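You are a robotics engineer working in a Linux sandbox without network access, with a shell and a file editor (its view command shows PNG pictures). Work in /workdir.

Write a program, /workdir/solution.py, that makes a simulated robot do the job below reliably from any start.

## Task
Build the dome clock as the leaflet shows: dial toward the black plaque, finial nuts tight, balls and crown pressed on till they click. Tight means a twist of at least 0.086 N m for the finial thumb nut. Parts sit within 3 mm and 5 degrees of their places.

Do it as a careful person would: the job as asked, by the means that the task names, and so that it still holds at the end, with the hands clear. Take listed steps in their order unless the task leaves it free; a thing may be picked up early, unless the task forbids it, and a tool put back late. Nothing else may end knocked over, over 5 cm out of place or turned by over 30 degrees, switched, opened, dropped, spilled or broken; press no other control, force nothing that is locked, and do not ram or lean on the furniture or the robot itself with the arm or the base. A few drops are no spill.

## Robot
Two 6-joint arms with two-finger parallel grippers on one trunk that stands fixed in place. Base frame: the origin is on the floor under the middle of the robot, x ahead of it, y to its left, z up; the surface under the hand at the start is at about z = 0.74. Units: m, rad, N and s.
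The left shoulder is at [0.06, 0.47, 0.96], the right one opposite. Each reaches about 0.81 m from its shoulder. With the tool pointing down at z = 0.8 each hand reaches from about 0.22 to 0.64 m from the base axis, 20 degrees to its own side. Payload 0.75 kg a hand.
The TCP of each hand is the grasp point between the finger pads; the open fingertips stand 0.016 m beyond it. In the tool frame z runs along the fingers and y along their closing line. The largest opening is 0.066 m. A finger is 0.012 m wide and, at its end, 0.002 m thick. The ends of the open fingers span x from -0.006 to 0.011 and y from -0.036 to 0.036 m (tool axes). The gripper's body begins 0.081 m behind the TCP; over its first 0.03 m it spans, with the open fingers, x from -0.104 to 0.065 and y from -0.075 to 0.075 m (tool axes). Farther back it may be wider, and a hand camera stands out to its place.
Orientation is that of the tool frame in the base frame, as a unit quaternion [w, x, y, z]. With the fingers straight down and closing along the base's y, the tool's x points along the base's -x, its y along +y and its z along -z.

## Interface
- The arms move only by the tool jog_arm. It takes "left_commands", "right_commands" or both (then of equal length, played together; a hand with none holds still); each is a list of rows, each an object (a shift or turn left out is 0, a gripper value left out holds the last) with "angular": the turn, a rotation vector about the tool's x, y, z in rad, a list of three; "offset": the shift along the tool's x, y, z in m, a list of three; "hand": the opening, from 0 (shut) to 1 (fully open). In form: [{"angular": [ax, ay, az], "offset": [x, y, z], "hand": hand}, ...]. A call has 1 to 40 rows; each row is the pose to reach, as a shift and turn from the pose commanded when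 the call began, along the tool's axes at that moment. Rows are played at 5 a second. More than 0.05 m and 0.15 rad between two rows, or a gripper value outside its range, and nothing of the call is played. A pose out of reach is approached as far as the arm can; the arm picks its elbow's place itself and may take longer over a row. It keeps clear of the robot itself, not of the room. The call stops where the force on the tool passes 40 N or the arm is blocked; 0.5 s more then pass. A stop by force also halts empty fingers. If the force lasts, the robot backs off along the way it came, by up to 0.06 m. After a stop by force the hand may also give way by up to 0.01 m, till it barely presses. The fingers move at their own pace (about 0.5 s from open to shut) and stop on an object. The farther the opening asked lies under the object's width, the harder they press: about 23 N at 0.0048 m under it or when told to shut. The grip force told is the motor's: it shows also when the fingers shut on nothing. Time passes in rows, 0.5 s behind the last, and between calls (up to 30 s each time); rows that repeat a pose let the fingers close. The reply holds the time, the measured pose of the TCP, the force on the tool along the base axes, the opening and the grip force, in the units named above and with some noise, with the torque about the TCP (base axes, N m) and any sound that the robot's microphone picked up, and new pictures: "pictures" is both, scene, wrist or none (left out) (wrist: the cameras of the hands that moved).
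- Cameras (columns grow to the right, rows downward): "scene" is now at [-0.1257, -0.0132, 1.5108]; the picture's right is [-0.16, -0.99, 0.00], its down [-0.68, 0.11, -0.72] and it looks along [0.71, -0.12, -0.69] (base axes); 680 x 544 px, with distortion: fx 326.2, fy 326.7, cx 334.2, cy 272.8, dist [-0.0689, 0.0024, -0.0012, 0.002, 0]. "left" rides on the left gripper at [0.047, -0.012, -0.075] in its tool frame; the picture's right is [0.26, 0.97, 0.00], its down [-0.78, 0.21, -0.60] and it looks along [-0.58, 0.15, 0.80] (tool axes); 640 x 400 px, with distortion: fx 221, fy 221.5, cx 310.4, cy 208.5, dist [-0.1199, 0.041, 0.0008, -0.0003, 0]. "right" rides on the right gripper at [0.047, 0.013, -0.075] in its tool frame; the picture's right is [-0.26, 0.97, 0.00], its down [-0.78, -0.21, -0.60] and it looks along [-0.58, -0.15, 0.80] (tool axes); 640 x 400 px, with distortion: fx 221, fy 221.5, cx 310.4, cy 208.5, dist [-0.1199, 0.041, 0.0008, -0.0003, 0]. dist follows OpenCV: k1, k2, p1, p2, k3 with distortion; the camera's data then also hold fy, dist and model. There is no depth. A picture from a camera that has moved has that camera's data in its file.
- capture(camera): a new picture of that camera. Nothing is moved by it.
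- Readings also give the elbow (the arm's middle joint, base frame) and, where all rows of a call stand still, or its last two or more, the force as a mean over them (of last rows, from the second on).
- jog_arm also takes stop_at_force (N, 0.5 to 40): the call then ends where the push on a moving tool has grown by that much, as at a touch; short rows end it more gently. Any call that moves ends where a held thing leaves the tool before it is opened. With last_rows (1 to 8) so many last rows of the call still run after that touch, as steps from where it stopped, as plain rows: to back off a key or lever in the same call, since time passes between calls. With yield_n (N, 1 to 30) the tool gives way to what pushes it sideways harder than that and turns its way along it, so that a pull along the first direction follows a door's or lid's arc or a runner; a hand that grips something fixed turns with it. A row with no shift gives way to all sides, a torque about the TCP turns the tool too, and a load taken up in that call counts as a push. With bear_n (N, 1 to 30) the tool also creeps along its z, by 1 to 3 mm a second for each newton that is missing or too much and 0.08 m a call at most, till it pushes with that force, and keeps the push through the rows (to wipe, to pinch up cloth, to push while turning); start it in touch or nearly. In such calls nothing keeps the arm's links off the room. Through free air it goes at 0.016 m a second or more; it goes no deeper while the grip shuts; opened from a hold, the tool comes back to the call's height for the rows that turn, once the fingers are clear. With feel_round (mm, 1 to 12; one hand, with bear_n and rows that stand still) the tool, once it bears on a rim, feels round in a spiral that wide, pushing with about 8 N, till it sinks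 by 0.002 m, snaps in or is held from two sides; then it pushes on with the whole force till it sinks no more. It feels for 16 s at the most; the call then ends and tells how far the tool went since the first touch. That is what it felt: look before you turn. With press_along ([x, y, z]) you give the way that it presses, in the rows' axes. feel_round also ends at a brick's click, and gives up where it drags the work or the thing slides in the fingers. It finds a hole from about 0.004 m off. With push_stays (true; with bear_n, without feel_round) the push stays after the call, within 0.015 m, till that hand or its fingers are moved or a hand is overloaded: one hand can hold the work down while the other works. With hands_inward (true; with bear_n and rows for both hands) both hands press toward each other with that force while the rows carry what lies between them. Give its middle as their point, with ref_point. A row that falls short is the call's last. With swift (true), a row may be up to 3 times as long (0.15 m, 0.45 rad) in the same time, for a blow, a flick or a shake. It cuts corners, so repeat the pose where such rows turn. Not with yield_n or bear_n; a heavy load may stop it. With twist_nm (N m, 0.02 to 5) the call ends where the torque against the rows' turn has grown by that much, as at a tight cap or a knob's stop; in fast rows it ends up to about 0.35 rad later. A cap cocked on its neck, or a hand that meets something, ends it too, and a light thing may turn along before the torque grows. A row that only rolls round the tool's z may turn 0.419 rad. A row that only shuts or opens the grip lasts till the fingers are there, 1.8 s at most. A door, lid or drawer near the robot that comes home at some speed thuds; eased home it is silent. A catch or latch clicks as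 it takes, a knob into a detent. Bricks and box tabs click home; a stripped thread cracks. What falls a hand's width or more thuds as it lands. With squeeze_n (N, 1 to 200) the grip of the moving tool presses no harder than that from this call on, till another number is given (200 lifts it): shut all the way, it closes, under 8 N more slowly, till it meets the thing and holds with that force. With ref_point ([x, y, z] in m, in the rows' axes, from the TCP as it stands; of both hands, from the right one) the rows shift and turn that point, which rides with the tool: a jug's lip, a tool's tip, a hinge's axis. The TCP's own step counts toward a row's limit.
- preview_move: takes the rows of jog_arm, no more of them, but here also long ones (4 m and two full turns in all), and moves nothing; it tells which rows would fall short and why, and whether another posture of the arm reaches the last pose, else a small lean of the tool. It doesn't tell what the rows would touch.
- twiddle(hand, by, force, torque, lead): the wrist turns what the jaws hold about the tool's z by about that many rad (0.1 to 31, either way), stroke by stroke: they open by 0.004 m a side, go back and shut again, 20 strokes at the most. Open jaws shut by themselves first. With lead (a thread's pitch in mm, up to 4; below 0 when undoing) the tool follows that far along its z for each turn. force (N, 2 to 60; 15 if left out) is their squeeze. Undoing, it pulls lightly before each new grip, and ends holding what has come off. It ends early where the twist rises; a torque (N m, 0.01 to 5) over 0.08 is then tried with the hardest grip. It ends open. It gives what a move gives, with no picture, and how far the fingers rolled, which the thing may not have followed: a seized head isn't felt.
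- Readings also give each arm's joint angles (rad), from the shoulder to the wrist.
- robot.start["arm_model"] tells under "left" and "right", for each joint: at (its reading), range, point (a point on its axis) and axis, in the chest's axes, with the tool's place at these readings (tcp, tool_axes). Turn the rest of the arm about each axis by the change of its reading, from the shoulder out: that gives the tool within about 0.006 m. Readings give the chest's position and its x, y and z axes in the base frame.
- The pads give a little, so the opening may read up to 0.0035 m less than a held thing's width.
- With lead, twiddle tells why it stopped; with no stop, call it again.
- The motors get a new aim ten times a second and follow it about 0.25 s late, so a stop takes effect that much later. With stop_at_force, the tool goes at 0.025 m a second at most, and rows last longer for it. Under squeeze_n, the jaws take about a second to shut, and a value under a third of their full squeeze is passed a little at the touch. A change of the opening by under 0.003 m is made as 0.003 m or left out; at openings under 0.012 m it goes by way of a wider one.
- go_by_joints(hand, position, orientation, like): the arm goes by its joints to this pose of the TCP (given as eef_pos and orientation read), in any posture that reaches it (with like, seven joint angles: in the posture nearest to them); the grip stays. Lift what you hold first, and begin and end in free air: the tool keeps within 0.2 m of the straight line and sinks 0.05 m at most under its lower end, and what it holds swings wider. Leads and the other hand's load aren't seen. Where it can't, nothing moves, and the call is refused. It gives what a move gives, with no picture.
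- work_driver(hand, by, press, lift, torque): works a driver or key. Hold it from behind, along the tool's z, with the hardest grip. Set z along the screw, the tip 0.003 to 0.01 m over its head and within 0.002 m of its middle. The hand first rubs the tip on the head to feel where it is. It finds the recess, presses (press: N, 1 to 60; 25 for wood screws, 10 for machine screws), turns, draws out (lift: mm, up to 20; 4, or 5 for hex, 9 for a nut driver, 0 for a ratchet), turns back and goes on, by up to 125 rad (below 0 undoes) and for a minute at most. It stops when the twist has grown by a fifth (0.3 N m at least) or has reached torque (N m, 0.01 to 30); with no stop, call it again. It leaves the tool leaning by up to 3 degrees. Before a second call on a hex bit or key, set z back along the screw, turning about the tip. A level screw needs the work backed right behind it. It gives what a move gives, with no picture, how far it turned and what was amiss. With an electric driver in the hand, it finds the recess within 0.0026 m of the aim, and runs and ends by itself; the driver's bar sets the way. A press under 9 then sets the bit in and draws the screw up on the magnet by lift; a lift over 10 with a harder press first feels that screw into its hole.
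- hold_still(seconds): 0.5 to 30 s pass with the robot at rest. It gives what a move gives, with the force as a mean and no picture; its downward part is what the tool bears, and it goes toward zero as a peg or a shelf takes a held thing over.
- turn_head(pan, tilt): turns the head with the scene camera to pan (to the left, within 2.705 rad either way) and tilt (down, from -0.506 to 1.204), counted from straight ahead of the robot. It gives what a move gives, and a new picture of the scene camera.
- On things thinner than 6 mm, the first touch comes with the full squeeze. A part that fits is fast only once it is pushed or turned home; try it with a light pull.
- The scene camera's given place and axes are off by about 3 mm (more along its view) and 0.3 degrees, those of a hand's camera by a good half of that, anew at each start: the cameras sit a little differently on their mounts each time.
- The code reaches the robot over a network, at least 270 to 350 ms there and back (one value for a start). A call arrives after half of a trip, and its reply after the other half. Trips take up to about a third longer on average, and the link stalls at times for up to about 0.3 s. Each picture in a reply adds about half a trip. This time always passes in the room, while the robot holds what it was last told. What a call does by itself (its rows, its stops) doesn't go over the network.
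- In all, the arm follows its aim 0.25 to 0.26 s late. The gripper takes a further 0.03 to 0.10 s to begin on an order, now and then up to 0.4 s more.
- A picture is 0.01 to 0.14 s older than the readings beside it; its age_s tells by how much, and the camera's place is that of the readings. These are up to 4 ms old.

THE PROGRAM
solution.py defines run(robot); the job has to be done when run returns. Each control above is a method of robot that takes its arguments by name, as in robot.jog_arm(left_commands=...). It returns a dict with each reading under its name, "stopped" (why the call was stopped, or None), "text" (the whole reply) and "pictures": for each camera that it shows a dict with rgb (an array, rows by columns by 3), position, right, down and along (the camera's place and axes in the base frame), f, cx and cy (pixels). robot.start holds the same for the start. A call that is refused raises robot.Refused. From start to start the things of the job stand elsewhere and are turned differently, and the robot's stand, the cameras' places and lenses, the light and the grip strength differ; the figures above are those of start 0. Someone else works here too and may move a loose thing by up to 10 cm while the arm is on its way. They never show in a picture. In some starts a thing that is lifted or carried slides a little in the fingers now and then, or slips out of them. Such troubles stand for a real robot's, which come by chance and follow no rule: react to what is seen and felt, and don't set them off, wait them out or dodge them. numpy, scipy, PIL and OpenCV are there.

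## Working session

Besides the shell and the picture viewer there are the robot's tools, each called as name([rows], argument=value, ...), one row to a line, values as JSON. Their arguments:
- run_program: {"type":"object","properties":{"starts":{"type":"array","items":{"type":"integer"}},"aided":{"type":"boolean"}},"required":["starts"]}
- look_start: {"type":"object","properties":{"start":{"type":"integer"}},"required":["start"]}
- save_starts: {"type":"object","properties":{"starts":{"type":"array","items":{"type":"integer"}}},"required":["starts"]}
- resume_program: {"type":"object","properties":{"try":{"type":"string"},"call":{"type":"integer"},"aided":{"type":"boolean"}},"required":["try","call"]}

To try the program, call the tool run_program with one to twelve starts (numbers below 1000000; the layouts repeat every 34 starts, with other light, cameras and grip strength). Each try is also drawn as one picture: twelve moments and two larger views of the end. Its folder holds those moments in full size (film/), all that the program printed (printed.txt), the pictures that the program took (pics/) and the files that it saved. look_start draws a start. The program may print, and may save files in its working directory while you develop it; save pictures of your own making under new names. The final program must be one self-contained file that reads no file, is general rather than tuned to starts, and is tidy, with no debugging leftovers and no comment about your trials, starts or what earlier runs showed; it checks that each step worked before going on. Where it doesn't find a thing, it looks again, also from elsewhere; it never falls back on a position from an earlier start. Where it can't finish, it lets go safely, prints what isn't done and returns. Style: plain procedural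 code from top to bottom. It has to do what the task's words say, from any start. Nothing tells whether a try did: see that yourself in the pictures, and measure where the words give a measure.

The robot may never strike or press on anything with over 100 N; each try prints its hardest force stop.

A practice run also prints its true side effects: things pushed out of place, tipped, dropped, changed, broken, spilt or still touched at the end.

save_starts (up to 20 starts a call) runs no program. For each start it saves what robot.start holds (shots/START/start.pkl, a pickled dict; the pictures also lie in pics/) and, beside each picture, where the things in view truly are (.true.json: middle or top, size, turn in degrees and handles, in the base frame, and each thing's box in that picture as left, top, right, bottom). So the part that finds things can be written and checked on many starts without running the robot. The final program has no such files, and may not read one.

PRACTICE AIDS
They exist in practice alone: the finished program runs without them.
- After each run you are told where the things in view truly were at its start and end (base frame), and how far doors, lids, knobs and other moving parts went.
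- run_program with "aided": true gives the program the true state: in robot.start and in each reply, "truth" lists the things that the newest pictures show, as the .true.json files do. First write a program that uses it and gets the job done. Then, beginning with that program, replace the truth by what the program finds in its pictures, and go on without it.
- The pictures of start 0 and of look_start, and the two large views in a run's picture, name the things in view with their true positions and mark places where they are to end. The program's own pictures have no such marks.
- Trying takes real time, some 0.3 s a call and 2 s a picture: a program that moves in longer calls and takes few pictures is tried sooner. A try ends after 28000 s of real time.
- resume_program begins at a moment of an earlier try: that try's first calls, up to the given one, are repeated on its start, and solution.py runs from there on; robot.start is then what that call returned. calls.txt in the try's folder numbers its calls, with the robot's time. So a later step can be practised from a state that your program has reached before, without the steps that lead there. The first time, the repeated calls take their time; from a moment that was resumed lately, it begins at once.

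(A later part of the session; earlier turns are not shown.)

```bash
cd /workdir; wc -l src/*.py dev/*.py; cat src/a_geometry.py src/b_arm.py
```

```text
   180 src/a_geometry.py
    85 src/b_arm.py
    87 src/c_parts.py
   228 src/d_vision.py
   161 src/e_world.py
   180 src/f_motion.py
   127 src/g_planning.py
   105 src/h_grips.py
    71 dev/H.py
  1153 dev/S.py
    66 dev/X.py
     4 dev/build.py
    16 dev/cam.py
    45 dev/dl.py
    77 dev/du.py
    27 dev/kin.py
    11 dev/lg.py
    75 dev/modelfit.py
    57 dev/models.py
    77 dev/sfm.py
    10 dev/sheet.py
    13 dev/v.py
  2855 total
"""Builds the dome clock: base, pendulum, balls, pillars, platform, nuts, movement, crown, dome."""
import cv2
import numpy as np
from scipy import ndimage
from scipy.spatial import ConvexHull
from scipy.spatial.transform import Rotation

TABLE = 0.74
MM = 0.001
DEG = np.pi / 180
UP = np.array([0.0, 0.0, 1.0])
HANDS = ("left", "right")

# ---------------------------------------------------------------- poses


def rot_x(a):
    c, s = np.cos(a), np.sin(a)
    return np.array([[1, 0, 0], [0, c, -s], [0, s, c]])


def rot_y(a):
    c, s = np.cos(a), np.sin(a)
    return np.array([[c, 0, s], [0, 1, 0], [-s, 0, c]])


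def rot_z(a):
    c, s = np.cos(a), np.sin(a)
    return np.array([[c, -s, 0], [s, c, 0], [0, 0, 1]])


def rot_of(vector):
    return cv2.Rodrigues(np.array(vector, float))[0]


def vector_of(rot):
    return Rotation.from_matrix(rot).as_rotvec()


def unit(v):
    return v / np.maximum(np.linalg.norm(v, axis=-1, keepdims=True), 1e-12)


def norm(v):
    return float(np.linalg.norm(v))


def wrap(angle, period=2 * np.pi):
    return (angle + period / 2) % period - period / 2


def rot_between(a, b):
    """The shortest turn that takes direction a to direction b."""
    axis = np.cross(a, b)
    if norm(axis) < 1e-9:
        return np.eye(3) if a @ b > 0 else rot_of(np.pi * unit(np.cross(a, [0.6, 0.48, 0.64])))
    return rot_of(unit(axis) * np.arctan2(norm(axis), a @ b))


def pose_of(position=(0, 0, 0), rot=None):
    pose = np.eye(4)
    pose[:3, 3] = position
    if rot is not None:
        pose[:3, :3] = rot
    return pose


def inverse(pose):
    return pose_of(-pose[:3, :3].T @ pose[:3, 3], pose[:3, :3].T)


def carry(pose, points):
    return np.asarray(points, float) @ pose[:3, :3].T + pose[:3, 3]


def shifted(pose, shift):
    return pose_of(pose[:3, 3] + shift, pose[:3, :3])


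def twisted(pose, twist):
    """The pose shifted by twist[:3] and turned about its own origin by twist[3:], in base axes."""
    return pose_of(pose[:3, 3] + twist[:3], rot_of(twist[3:]) @ pose[:3, :3])


def twist_between(a, b):
    return np.r_[b[:3, 3] - a[:3, 3], vector_of(b[:3, :3] @ a[:3, :3].T)]


def between(a, b, share):
    return twisted(a, twist_between(a, b) * share)


def spun(pose, angle):
    return pose @ pose_of(rot=rot_z(angle))


def yaw_of(pose):
    return float(np.arctan2(pose[1, 0], pose[0, 0]))


def tilt_of(pose):
    return float(np.arccos(np.clip(pose[2, 2], -1, 1)))


def gap(a, b):
    """The level distance between two poses."""
    return norm(a[:2, 3] - b[:2, 3])


# ---------------------------------------------------------------- bodies made of convex pieces (sizes in mm)


def turned_piece(profile, at=(0, 0), sides=24):
    """Corners of a convex lathe shape; the profile lists (radius, height)."""
    a = np.arange(sides) * 2 * np.pi / sides
    grow = 2 / (1 + np.cos(np.pi / sides))
    return MM * np.vstack([np.c_[at[0] + grow * r * np.cos(a), at[1] + grow * r * np.sin(a), np.full(sides, z)]
                           for r, z in profile])


def box_piece(xs, ys, zs):
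    return MM * np.array([[x, y, z] for x in xs for y in ys for z in zs], float)


def block_of(cloud):
    """A convex piece for clearance checks: its corners and the planes of its faces and of its bounding box."""
    hull = ConvexHull(cloud)
    box = np.c_[np.r_[np.eye(3), -np.eye(3)], np.r_[-cloud.max(0), cloud.min(0)]]
    planes = np.vstack([hull.equations, box])
    return {"corners": cloud[hull.vertices], "planes": planes[np.unique(np.round(planes[:, :3] * 4), axis=0, return_index=True)[1]]}


def body_of(*pieces):
    """Edges of the pieces, each with the normals of its two faces."""
    ends, normals, owner, corners = [], [], [], []
    for number, cloud in enumerate(pieces):
        hull = ConvexHull(cloud)
        face = np.repeat(np.arange(len(hull.simplices)), 3)
        other = hull.neighbors.ravel()
        pair = np.stack([np.roll(hull.simplices, -1, 1).ravel(), np.roll(hull.simplices, -2, 1).ravel()], 1)
        both = np.stack([hull.equations[face, :3], hull.equations[other, :3]], 1)
        keep = (face < other) & ((both[:, 0] * both[:, 1]).sum(1) < 1 - 1e-7)
        ends.append(cloud[pair[keep]])
        normals.append(both[keep])
        owner.append(np.full(keep.sum(), number))
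        corners.append(cloud[hull.vertices])
    every = np.vstack(corners)
    middle = (every.min(0) + every.max(0)) / 2
    return {"ends": np.vstack(ends), "normals": np.vstack(normals), "owner": np.concatenate(owner),
            "corners": corners, "middle": middle, "radius": float(np.linalg.norm(every - middle, axis=1).max())}


def sight_planes(body, eye):
    """The edges that outline each piece as seen from the eye, and the planes through them and the eye."""
    facing = np.einsum("ekj,ej->ek", body["normals"], eye - body["ends"][:, 0]) > 0
    rim = facing[:, 0] != facing[:, 1]
    ends, owner = body["ends"][rim], body["owner"][rim]
    planes = unit(np.cross(ends[:, 0] - eye, ends[:, 1] - eye))
    inner = np.array([c.mean(0) for c in body["corners"]])[owner]
    planes *= -np.sign((planes * (inner - eye)).sum(1))[:, None]
    return ends, planes, owner


def angle_outside(rays, planes, owner):
    """For each ray and piece, the angle by which the ray misses the piece (below 0: it hits)."""
    return np.maximum.reduceat(rays @ planes.T, np.flatnonzero(np.diff(owner, prepend=-1)), axis=1)


def outline(body, eye, step, margin):
    """Points along the body's outline, 'step' rad apart, with the edge's direction and the way out."""
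    ends, planes, owner = sight_planes(body, eye)
    length = np.linalg.norm(unit(ends[:, 1] - eye) - unit(ends[:, 0] - eye), axis=1)
    total = np.cumsum(length)
    at = np.arange(step / 2, total[-1], step)
    edge = np.searchsorted(total, at)
    along = ends[edge, 1] - ends[edge, 0]
    points = ends[edge, 1] - along * ((total[edge] - at) / length[edge])[:, None]
    free = angle_outside(unit(points - eye) + planes[edge] * margin, planes, owner).min(1) > 0.7 * margin
    return points[free], unit(along[free]), planes[edge][free]


# ---------------------------------------------------------------- the arms' kinematics

SHOULDER = {"left": np.array([0.06, 0.47, 0.96]), "right": np.array([0.06, -0.47, 0.96])}
MIRROR = {"left": -1.0, "right": 1.0}
UPPER_ARM = np.array([0.06, 0.0, 0.3])
FOREARM = 0.3
HAND_LENGTH = 0.2
JOINT_LOW = np.array([-3.054, -1.815, 0.035, -3.054, -1.832, -3.054])
JOINT_HIGH = np.array([3.054, 1.221, 3.106, 3.054, 2.199, 3.054])
MOUNT = {"left": pose_of([0.0469, -0.0127, -0.0748], rot_of([-0.5436, -0.4188, 1.2633])),
         "right": pose_of([0.0471, 0.0121, -0.0755], rot_of([-0.4476, -0.5821, 1.7585]))}

# What calibration finds for an arm: six joint offsets, the shoulder's shift (3) and lean (2), and the
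# camera's shift and turn on its mount (6). For the scene camera: its shift and turn.
ARM_SPREAD = np.array([0.009] * 3 + [0.05] * 3 + [0.004] * 3 + [0.008] * 2 + [0.002] * 3 + [0.0035] * 3)
ERROR_SPREAD = {"left": ARM_SPREAD, "right": ARM_SPREAD, "scene": np.array([0.004] * 3 + [0.006] * 3)}
ERRORS = {name: np.zeros(len(spread)) for name, spread in ERROR_SPREAD.items()}


def links(hand, q):
    """The tool's pose, and a point and the axis of each joint."""
    s, shoulder = MIRROR[hand], SHOULDER[hand]
    waist = rot_z(s * q[0])
    upper = waist @ rot_y(q[1])
    fore = upper @ rot_y(q[2])
    rolled = fore @ rot_z(s * q[3])
    tool = rolled @ rot_y(q[4]) @ rot_z(s * q[5])
    elbow = shoulder + upper @ UPPER_ARM
    wrist = elbow + FOREARM * fore[:, 2]
    return (pose_of(wrist + HAND_LENGTH * tool[:, 2], tool),
            np.array([shoulder, shoulder, elbow, wrist, wrist, wrist]),
            np.array([s * UP, waist[:, 1], waist[:, 1], s * fore[:, 2], rolled[:, 1], s * tool[:, 2]]))


def tool_at(hand, q):
    return links(hand, q)[0]


def joints_for(hand, pose, near=None):
    """Joint angles (elbow up) for a tool pose, or None; of the two wrist postures the one nearer to 'near'."""
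    s = MIRROR[hand]
    w = pose[:3, 3] - HAND_LENGTH * pose[:3, 2] - SHOULDER[hand]
    upper = norm(UPPER_ARM)
    cosine = (w @ w - upper ** 2 - FOREARM ** 2) / (2 * upper * FOREARM)
    if abs(cosine) > 1:
        return None
    bend, crook, heading = np.arccos(cosine), np.arctan2(UPPER_ARM[0], UPPER_ARM[2]), np.arctan2(w[1], w[0])
    lift = np.arctan2(np.hypot(w[0], w[1]), w[2]) - np.arctan2(FOREARM * np.sin(bend), upper + FOREARM * cosine) - crook
    m = (rot_z(heading) @ rot_y(lift + bend + crook)).T @ pose[:3, :3]
    q = np.array([s * heading, lift, bend + crook, s * np.arctan2(m[1, 2], m[0, 2]),
                  np.arccos(np.clip(m[2, 2], -1, 1)), s * np.arctan2(m[2, 1], -m[2, 0])])
    flipped = np.r_[q[:3], wrap(q[3] + np.pi), -q[4], wrap(q[5] + np.pi)]
    roll = 0.0 if near is None else near[3]
    return q if abs(q[3] - roll) <= abs(flipped[3] - roll) else flipped


def read_joints(reply, hand):
    return np.array(reply[hand + "_joint angles"])[[0, 1, 3, 4, 5, 6]]


def read_pose(reply, hand):
    w, x, y, z = reply[hand + "_orientation"]
    return pose_of(reply[hand + "_eef_pos"], Rotation.from_quat([x, y, z, w]).as_matrix())


def shoulder_error(hand):
    shoulder = pose_of(SHOULDER[hand])
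    return twisted(shoulder, np.r_[ERRORS[hand][6:11], 0]) @ inverse(shoulder)


def true_tool(hand, q):
    """Where the tool truly is when the joints read q."""
    return shoulder_error(hand) @ tool_at(hand, q + ERRORS[hand][:6])


def true_pose(hand, q, read):
    """The same, with the finer digits of the pose that was read."""
    return true_tool(hand, q) @ inverse(tool_at(hand, q)) @ read


def true_joints(hand, pose, near=None):
    """The joint readings at which the tool truly has that pose, or None."""
    q = joints_for(hand, inverse(shoulder_error(hand)) @ pose, near)
    return None if q is None else q - ERRORS[hand][:6]
```

```bash
cd /workdir; cat src/c_parts.py src/d_vision.py
```

```text
# ---------------------------------------------------------------- the parts (origin: the middle of the underside)

ROD = 49.0
ROD_TOP = 113.0
DECK = 27.7
SOCKET_TOP = 39.5
PIN_CIRCLE = 25.0


def finger_pieces(side):
    tip = [[x, side * y, 16] for x in (0, 9.5) for y in (-0.5, 2.5)]
    root = [[x, side * y, z] for x, z in ((-22, -56), (15, -42)) for y in (6, 27)]
    bulge = [[x, side * y, z] for x, z in ((16, -38), (28, -47), (28, -57), (22, -62), (-20, -62)) for y in (6.5, 27.5)]
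    return [MM * np.array(tip + root, float), MM * np.array(bulge, float),
            box_piece((-14, 19), (side * 7, side * 27), (-82, -58))]


def pendulum_pieces():
    pieces = [turned_piece([(3.6, 0), (3.6, 14)], sides=12), turned_piece([(8, 14), (8, 19), (3.2, 22.5)], sides=16),
              turned_piece([(3.1, 22), (3.1, 46)], sides=12), turned_piece([(5.5, 46), (5.5, 64)], sides=16)]
    arm = [box_piece((0, PIN_CIRCLE), (-3.3, 3.3), (14.3, 17.3)), turned_piece([(6, 14), (6, 17.3)], (PIN_CIRCLE, 0), 16),
           turned_piece([(1.9, 17), (1.9, 24)], (PIN_CIRCLE, 0), 8)]
    return pieces + [piece @ rot_z((45 + 90 * k) * DEG).T for k in range(4) for piece in arm]


def pair_of_pins(radius, low, high, spacing):
    return [turned_piece([(radius, low), (radius, high)], (side * spacing, 0), 12) for side in (-1, 1)]


def skin_of(pieces):
    """Points all over the pieces' faces, closer together on small pieces."""
    clouds = []
    for cloud in pieces:
        spacing = np.clip(np.ptp(cloud, axis=0).min() / 8, 0.002, 0.007)
        spacing = max(spacing, np.sort(np.ptp(cloud, axis=0))[1] / 30)
        points = []
        for triangle in cloud[ConvexHull(cloud).simplices]:
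            count = int(np.linalg.norm(triangle - np.roll(triangle, 1, 0), axis=1).max() / spacing) + 1
            a, b = np.triu_indices(count + 1)
            points.append(np.c_[a, b - a, count - b] / count @ triangle)
        points = np.vstack(points)
        clouds.append(points[np.unique(np.round(points / spacing), axis=0, return_index=True)[1]])
    return np.vstack(clouds)


def kind_of(features, hidden=(), turns=0):
    """A kind of thing: the bodies whose edges show (with their colour), further solid pieces, and its symmetry."""
    pieces = [piece for body, _ in features for piece in body] + list(hidden)
    return {"features": [(body_of(*body), stuff) for body, stuff in features], "solid": body_of(*pieces),
            "skin": skin_of(pieces), "hull": block_of(np.vstack(pieces)), "turns": turns}


DISC = [turned_piece([(77, 0), (77, 12.5), (72, 19.5)], sides=64), turned_piece([(62, 19), (62, 25), (60, DECK)], sides=64)]
PLAQUE = box_piece((-19.5, 19.5), (-78.7, -74), (2, 13))
DIAL = turned_piece([(31, 14), (31, 18.4)], sides=48) @ rot_x(90 * DEG).T + [0, 0, 35.5 * MM]
KINDS = {
    "base": kind_of([(DISC, "brass"), (pair_of_pins(2, ROD_TOP - 14, ROD_TOP, ROD), "pale")],
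                    [PLAQUE, turned_piece([(8.7, DECK), (8.7, SOCKET_TOP)])] + pair_of_pins(2, DECK, ROD_TOP, ROD), turns=1),
    "pendulum": kind_of([(pendulum_pieces(), "brass")], turns=4),
    "ball": kind_of([([turned_piece([(10.3 * np.cos(a), 8.4 + 10.3 * np.sin(a)) for a in np.linspace(-0.95, 1.45, 12)])],
                      "brass")]),
    "pillar": kind_of([([turned_piece([(6.7, 0), (6.7, 70)]), turned_piece([(8.5, 0), (8.5, 4.5)]),
                         turned_piece([(8.5, 65.5), (8.5, 70)])], "brass")]),
    "platform": kind_of([([box_piece((-58, 58), (-14.3, 14.3), (0, 3))], "brass"), (pair_of_pins(2.5, 3, 13, 14), "pale")],
                        turns=2),
    "nut": kind_of([([turned_piece([(8, 0), (8, 13.5), (4, 16.3)]),
                      turned_piece([(4, 16.3), (5.2, 19.3), (5.2, 20.6), (1, 28)], sides=16)], "brass")]),
    "movement": kind_of([([box_piece((-24, 24), (-14, 14), (0, 60.5)), DIAL, turned_piece([(7.2, 60), (7.2, 72)])], "brass")],
                        turns=1),
    "crown": kind_of([([turned_piece([(2.5, 0), (2.5, 9)], sides=12), turned_piece([(5.6, 8.6), (5.6, 9.6), (3.8, 11.4)], sides=16),
                        turned_piece([(3.8, 11.4), (8.4, 15.3), (8.4, 24.7), (2.3, 26.8)]),
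                        turned_piece([(2.3, 26.8), (2.9, 30.5), (0.4, 34)], sides=12)], "brass")]),
    "dome": kind_of([([turned_piece([(12, 209), (12, 220), (10, 222)]), turned_piece([(6.5, 201), (6.5, 209)]),
                       turned_piece([(14, 198), (14, 199.5), (7, 203)])], "brass")],
                    [turned_piece([(67, 0)] + [(67 * np.cos(a), 132 + 67 * np.sin(a)) for a in np.linspace(0, 1.4, 7)])]),
    "board": kind_of([([box_piece((-115, 115), (-85, 85), (0, 8))], "wood")],
                     [box_piece((x - 4, x + 4), (33, 82), (8, 20)) for x in (-85, -15)]
                     + [turned_piece([(2, 8), (2, 15)], (x, -60), 8) for x in (-85, -28, 28)]
                     + [turned_piece([(11, 8), (11, 22)], (59, 33), 12)], turns=1),
    "block": kind_of([([box_piece((-25, 25), (-25, 25), (0, 18.6))], "wood")], turns=4),
}
FINGER = {side: body_of(*finger_pieces(side)) for side in (-1, 1)}
PALM = [block_of(box_piece((-34, 30), (-76, 76), (-112, -81))), block_of(box_piece((0, 66), (-38, 38), (-125, -69))),
        block_of(box_piece((-105, 0), (-45, 45), (-165, -81))), block_of(box_piece((-45, 45), (-55, 55), (-230, -110)))]
FINGER_BLOCKS = {side: [block_of(piece) for piece in finger_pieces(side)] for side in (-1, 1)}

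# ---------------------------------------------------------------- pictures

COLOUR_GAIN = {camera: np.ones(3, np.float32) for camera in ERRORS}


def view_of(reply, camera):
    """A picture with its camera's data and the colour maps that the fits work on."""
    picture = reply["pictures"][camera]
    u, _, vt = np.linalg.svd(np.array([picture["right"], picture["down"], picture["along"]], float).T)
    view = {"camera": camera, "read": pose_of(picture["position"], u @ vt), "dist": np.array(picture["dist"], float),
            "focal": np.array([picture["f"], picture["fy"]]), "centre": np.array([picture["cx"], picture["cy"]])}
    rgb = picture["rgb"].astype(np.float32)
    view["covered"] = np.zeros(rgb.shape[:2], np.uint8)
    if camera != "scene":
        view["joints"] = read_joints(reply, camera)
        view["read"] = pose_of(reply[camera + "_eef_pos"], u @ vt @ MOUNT[camera][:3, :3].T)
        view["opening"] = reply[camera + "_gripper_width"]
    locate(view)
    add_colour_maps(view, rgb)
    return view


def camera_pose(view):
    camera = view["camera"]
    if camera == "scene":
        return twisted(view["read"], ERRORS["scene"])
    return true_pose(camera, view["joints"], view["read"]) @ twisted(MOUNT[camera], ERRORS[camera][11:])


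def locate(view):
    """Sets the view's camera pose, and what the fingers hide, by the present calibration."""
    view["pose"] = camera_pose(view)
    if view["camera"] != "scene":
        view["tool"] = true_pose(view["camera"], view["joints"], view["read"])
        fingers = np.zeros_like(view["covered"])
        for side in (-1, 1):
            paint(view, FINGER[side], view["tool"] @ pose_of([0, side * view["opening"] / 2, 0]), fingers)
        view["covered"] = cv2.dilate(fingers, np.ones((7, 7), np.uint8))


def add_colour_maps(view, rgb):
    """Balances the colours on the green table top, then tells brass, wood and table apart."""
    soft = cv2.GaussianBlur(rgb, (0, 0), 0.7)
    red, green, blue = soft[::4, ::4].transpose(2, 0, 1)
    felt = (green > 1.1 * red) & (green > 1.03 * blue) & (blue > 0.6 * green) & (green > 35)
    if felt.mean() > 0.08:
        gain = np.array([0.8, 1.0, 0.79]) / np.median(soft[::4, ::4][felt] / green[felt][:, None], axis=0)
        COLOUR_GAIN[view["camera"]] = np.clip(gain, 0.8, 1.25).astype(np.float32)
    red, green, blue = (soft * COLOUR_GAIN[view["camera"]]).transpose(2, 0, 1)
    top = np.maximum(red, green)
    blueness = (blue + 3) / (top + 3)
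    glint = (green > 195) & (green - blue > 70)
    view["rgb"] = rgb * COLOUR_GAIN[view["camera"]]
    view["table"] = ((green > 1.1 * red) & (blueness > 0.62) & (blueness < 0.95)).astype(np.float32)
    view["brass"] = np.maximum(np.clip((0.50 - blueness) / 0.1, 0, 1) * (top > 22), glint).astype(np.float32)
    view["wood"] = ((red > 1.18 * green) & (blueness > 0.42) & (blueness < 0.68) & (red > 45)).astype(np.float32)


def pixels_of(view, points):
    """Where points of the base frame fall in the picture."""
    local = carry(inverse(view["pose"]), points)
    depth = np.maximum(local[..., 2], 0.3 * np.hypot(local[..., 0], local[..., 1]) + 1e-6)
    x, y = local[..., 0] / depth, local[..., 1] / depth
    k1, k2, p1, p2, k3 = view["dist"]
    r2 = x * x + y * y
    capped = np.minimum(r2, 3.5)
    scale = 1 + capped * (k1 + capped * (k2 + capped * k3))
    return view["centre"] + view["focal"] * np.stack([x * scale + 2 * p1 * x * y + p2 * (r2 + 2 * x * x),
                                                      y * scale + p1 * (r2 + 2 * y * y) + 2 * p2 * x * y], -1)


def rays_of(view, pixels):
    """The directions in the base frame that pixels look along."""
    seen = (np.asarray(pixels, float) - view["centre"]) / view["focal"]
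    k1, k2, p1, p2, k3 = view["dist"]
    x, y = seen[..., 0], seen[..., 1]
    for _ in range(12):
        r2 = x * x + y * y
        scale = 1 + r2 * (k1 + r2 * (k2 + r2 * k3))
        x, y = ((seen[..., 0] - 2 * p1 * x * y - p2 * (r2 + 2 * x * x)) / scale,
                (seen[..., 1] - p1 * (r2 + 2 * y * y) - 2 * p2 * x * y) / scale)
    return unit(np.stack([x, y, np.ones_like(x)], -1) @ view["pose"][:3, :3].T)


def points_at_height(view, pixels, height):
    rays, eye = rays_of(view, pixels), view["pose"][:3, 3]
    return eye + rays * ((height - eye[2]) / np.minimum(rays[..., 2], -0.02))[..., None]


def paint(view, body, pose, canvas, origin=(0, 0), zoom=1):
    """Fills the body's silhouette into the canvas, whose top left pixel is the picture's pixel 'origin'."""
    ends, _, owner = sight_planes(body, carry(inverse(pose), view["pose"][:3, 3]))
    share = np.linspace(0, 1, 2 if body["radius"] < 0.04 else 6)[:, None]
    points = ends[:, None, 0] * (1 - share) + ends[:, None, 1] * share
    pixels = np.clip((pixels_of(view, carry(pose, points)) - origin + 0.5) * zoom - 0.5, -4000, 4000)
    for number in np.unique(owner):
        ring = pixels[owner == number].reshape(-1, 2)
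        offsets = ring - ring.mean(0)
        ring = ring[np.argsort(np.arctan2(offsets[:, 1], offsets[:, 0]))]
        cv2.fillPoly(canvas, [np.round(ring * 16).astype(np.int32)], 1, shift=4)
    return canvas


def sample(image, pixels):
    pixels = np.asarray(pixels, np.float32)
    return cv2.remap(image, pixels[..., 0], pixels[..., 1], cv2.INTER_LINEAR, borderMode=cv2.BORDER_REPLICATE)


def in_picture(view, pixels, border=3):
    return ((pixels >= border) & (pixels <= np.array(view["covered"].shape[::-1]) - 1 - border)).all(-1)


def in_sight(view, pixels, border=3):
    rows, columns = view["covered"].shape
    x, y = np.round(pixels[..., 0]).astype(int), np.round(pixels[..., 1]).astype(int)
    return in_picture(view, pixels, border) & (view["covered"][np.clip(y, 0, rows - 1), np.clip(x, 0, columns - 1)] == 0)


# ---------------------------------------------------------------- fitting a body to the edges in a picture


def edge_offsets(view, pixels, normals, stuff, reach):
    """How far out along the normals the picture's edge lies (pixels), and where one was found at all."""
    steps = np.arange(-reach - 3, reach + 3.01, 0.5)
    line = pixels[:, None] + normals[:, None] * steps[:, None]
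    rgb = sample(view["rgb"], line)
    red, green, blue = rgb[..., 0], rgb[..., 1], rgb[..., 2]
    if stuff in ("brass", "wood"):
        share = ndimage.uniform_filter1d(sample(view[stuff], line), 3, axis=1)
        jump = share[:, 2:-10] - share[:, 10:-2]
        level = 0.22 * red - blue if stuff == "brass" else red - green
        fall = level[:, :-2] - level[:, 2:]
        if stuff == "brass":
            fall = np.where(green[:, :-2] + red[:, :-2] > 1.5 * (green[:, 2:] + red[:, 2:]), np.abs(fall), fall)
        fall = fall[:, 4:-4]
        score = (jump > 0.45) * fall[:, 1:-1] / (fall.max(1, keepdims=True).clip(4, None))
        least = 3.0
    else:
        change = rgb[:, :-2] - rgb[:, 2:]
        fall = {"any": np.linalg.norm(change, axis=2) / 1.5, "dark": -change.mean(2), "pale": change[..., 2]}[stuff][:, 4:-4]
        score = np.sqrt(np.clip(fall[:, 1:-1] / fall.max(1, keepdims=True).clip(3, None), 0, 1))
        least = 2.0
    peak = (fall[:, 1:-1] >= fall[:, :-2]) & (fall[:, 1:-1] >= fall[:, 2:]) & (fall[:, 1:-1] > least)
    score = peak * np.minimum(score, 0.7) * (1 - 0.6 * np.abs(steps[6:-6]) / reach)
    best, rows = score.argmax(1), np.arange(len(pixels))
    before, here, after = fall[rows, best], fall[rows, best + 1], fall[rows, best + 2]
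    offsets = steps[6:-6][best] + 0.25 * (after - before) / np.maximum(2 * here - before - after, 1e-3)
    found = (score[rows, best] > 0.1) & in_sight(view, pixels + normals * np.clip(offsets, -reach, reach)[:, None])
    return np.where(found, offsets, 0.0), found


def edge_terms(view, body, pose, stuff, reach):
    """Misfits along the outline (pixels), their slopes by a twist of the pose, and the count of points in sight."""
    eye = carry(inverse(pose), view["pose"][:3, 3])
    pixel = 1 / view["focal"][0]
    size = body["radius"] / max(norm(body["middle"] - eye), 0.02) / pixel
    points, along, outward = outline(body, eye, np.clip(size / 25, 1.0, 3.0) * pixel, 1.2 * pixel)
    points, along, outward = carry(pose, points), along @ pose[:3, :3].T, outward @ pose[:3, :3].T
    pixels = pixels_of(view, points)
    seen = in_sight(view, pixels)
    if not seen.any():
        return np.zeros(0), np.zeros((0, 6)), 0, np.zeros((0, 2))
    points, along, outward, pixels = points[seen], along[seen], outward[seen], pixels[seen]
    slope = (pixels_of(view, points[:, None] + 1e-5 * np.eye(3)) - pixels[:, None]) / 1e-5
    tangent = unit(np.einsum("nk,nkj->nj", along, slope))
    normals = np.c_[tangent[:, 1], -tangent[:, 0]]
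    normals *= np.sign((normals * np.einsum("nk,nkj->nj", outward, slope)).sum(1))[:, None]
    offsets, found = edge_offsets(view, pixels, normals, stuff, reach)
    push = np.einsum("nkj,nj->nk", slope, normals)
    slopes = np.c_[push, np.cross(points - pose[:3, 3], push)]
    return offsets[found], slopes[found], len(points), (pixels + normals * offsets[:, None])[found]


def edge_weights(misfits, reach):
    """Weights that discount stray edges; neighbouring points share their errors, hence the wide spread."""
    return 1 / (1 + (misfits / max(0.6, reach / 4)) ** 2) ** 2 / max(0.7, reach / 3) ** 2


def fit(view, features, pose, spread, reaches=(6, 4, 3, 2, 2)):
    """The pose that suits the picture's edges best, starting from one that is good to 'spread' (or that covariance).

    Also tells the share of the visible outline that lies on edges, the count of such points, and the
    information and pull that the edges alone put on a twist of the pose. Blur and gloss make outlines
    look a little fatter or thinner, so that is fitted along as a seventh unknown.
    """
    first, prior = pose, np.zeros((7, 7))
    prior[:6, :6] = np.diag(1 / np.maximum(spread, 1e-6) ** 2) if np.ndim(spread) == 1 else np.linalg.inv(spread)
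    prior[6, 6] = 1 / 0.35 ** 2
    for reach in reaches:
        terms = [edge_terms(view, body, pose, stuff, reach) for body, stuff in features]
        misfits, slopes = np.concatenate([t[0] for t in terms]), np.vstack([t[1] for t in terms])
        slopes = np.c_[slopes, np.ones(len(slopes))]
        step, drift = np.zeros(7), np.r_[twist_between(first, pose), 0]
        for soften in (2, 1, 1):
            weighted = slopes.T * edge_weights(misfits - slopes @ step, reach * soften) * min(1, 120 / max(len(misfits), 1))
            step = np.linalg.solve(weighted @ slopes + prior, weighted @ misfits - prior @ drift)
        pose = twisted(pose, step[:6])
    good = int((np.abs(misfits - slopes @ step) < 1.0).sum())
    whole, pull = weighted @ slopes, weighted @ (misfits - slopes[:, :6] @ step[:6])
    by_swell = whole[:6, 6] / (whole[6, 6] + prior[6, 6])
    return {"pose": pose, "share": good / max(sum(t[2] for t in terms), 1), "count": good,
            "information": whole[:6, :6] - np.outer(by_swell, whole[6, :6]), "pull": pull[:6] - by_swell * pull[6]}


def match(view, body, stuff, pose, within):
    """Shifts the body level by up to 'within' (m) to where its silhouette best covers the stuff: score and pose."""
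    middle = carry(pose, body["middle"])
    centre = pixels_of(view, middle)
    scale = np.linalg.norm(pixels_of(view, middle + 1e-3 * np.eye(3)) - centre, axis=1).max() / 1e-3
    if not in_picture(view, centre, -0.4 * body["radius"] * scale):
        return -1.0, pose
    zoom = min(1.0, 24 / (body["radius"] * scale))
    half, slack = int(1.5 * body["radius"] * scale * zoom) + 4, int(within * scale * zoom) + 1
    origin = centre - half / zoom + 0.5 / zoom - 0.5
    inner = paint(view, body, pose, np.zeros((2 * half, 2 * half), np.uint8), origin, zoom)
    width = 2 * int(np.clip(0.25 * body["radius"] * scale * zoom, 2, 6)) + 1
    ring = cv2.dilate(inner, cv2.getStructuringElement(cv2.MORPH_ELLIPSE, (width, width))) - inner
    steps = (np.arange(2 * (half + slack)) - slack + 0.5) / zoom - 0.5
    pixels = origin + np.stack(np.meshgrid(steps, steps), -1)
    visible = in_sight(view, pixels, 0).astype(np.float32)
    shown = sample(view[stuff], pixels) * visible
    hit, area, spill, rim = [cv2.matchTemplate(image, shape.astype(np.float32), cv2.TM_CCORR)
                             for shape in (inner, ring) for image in (shown, visible)]
    score = hit / np.maximum(area, 0.55 * inner.sum() + 1) - spill / np.maximum(rim, 0.3 * ring.sum() + 1)
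    row, column = np.unravel_index(score.argmax(), score.shape)
    moved = points_at_height(view, centre + (np.array([column, row]) - slack) / zoom, middle[2])
    return float(score.max()), shifted(pose, moved - middle)
```

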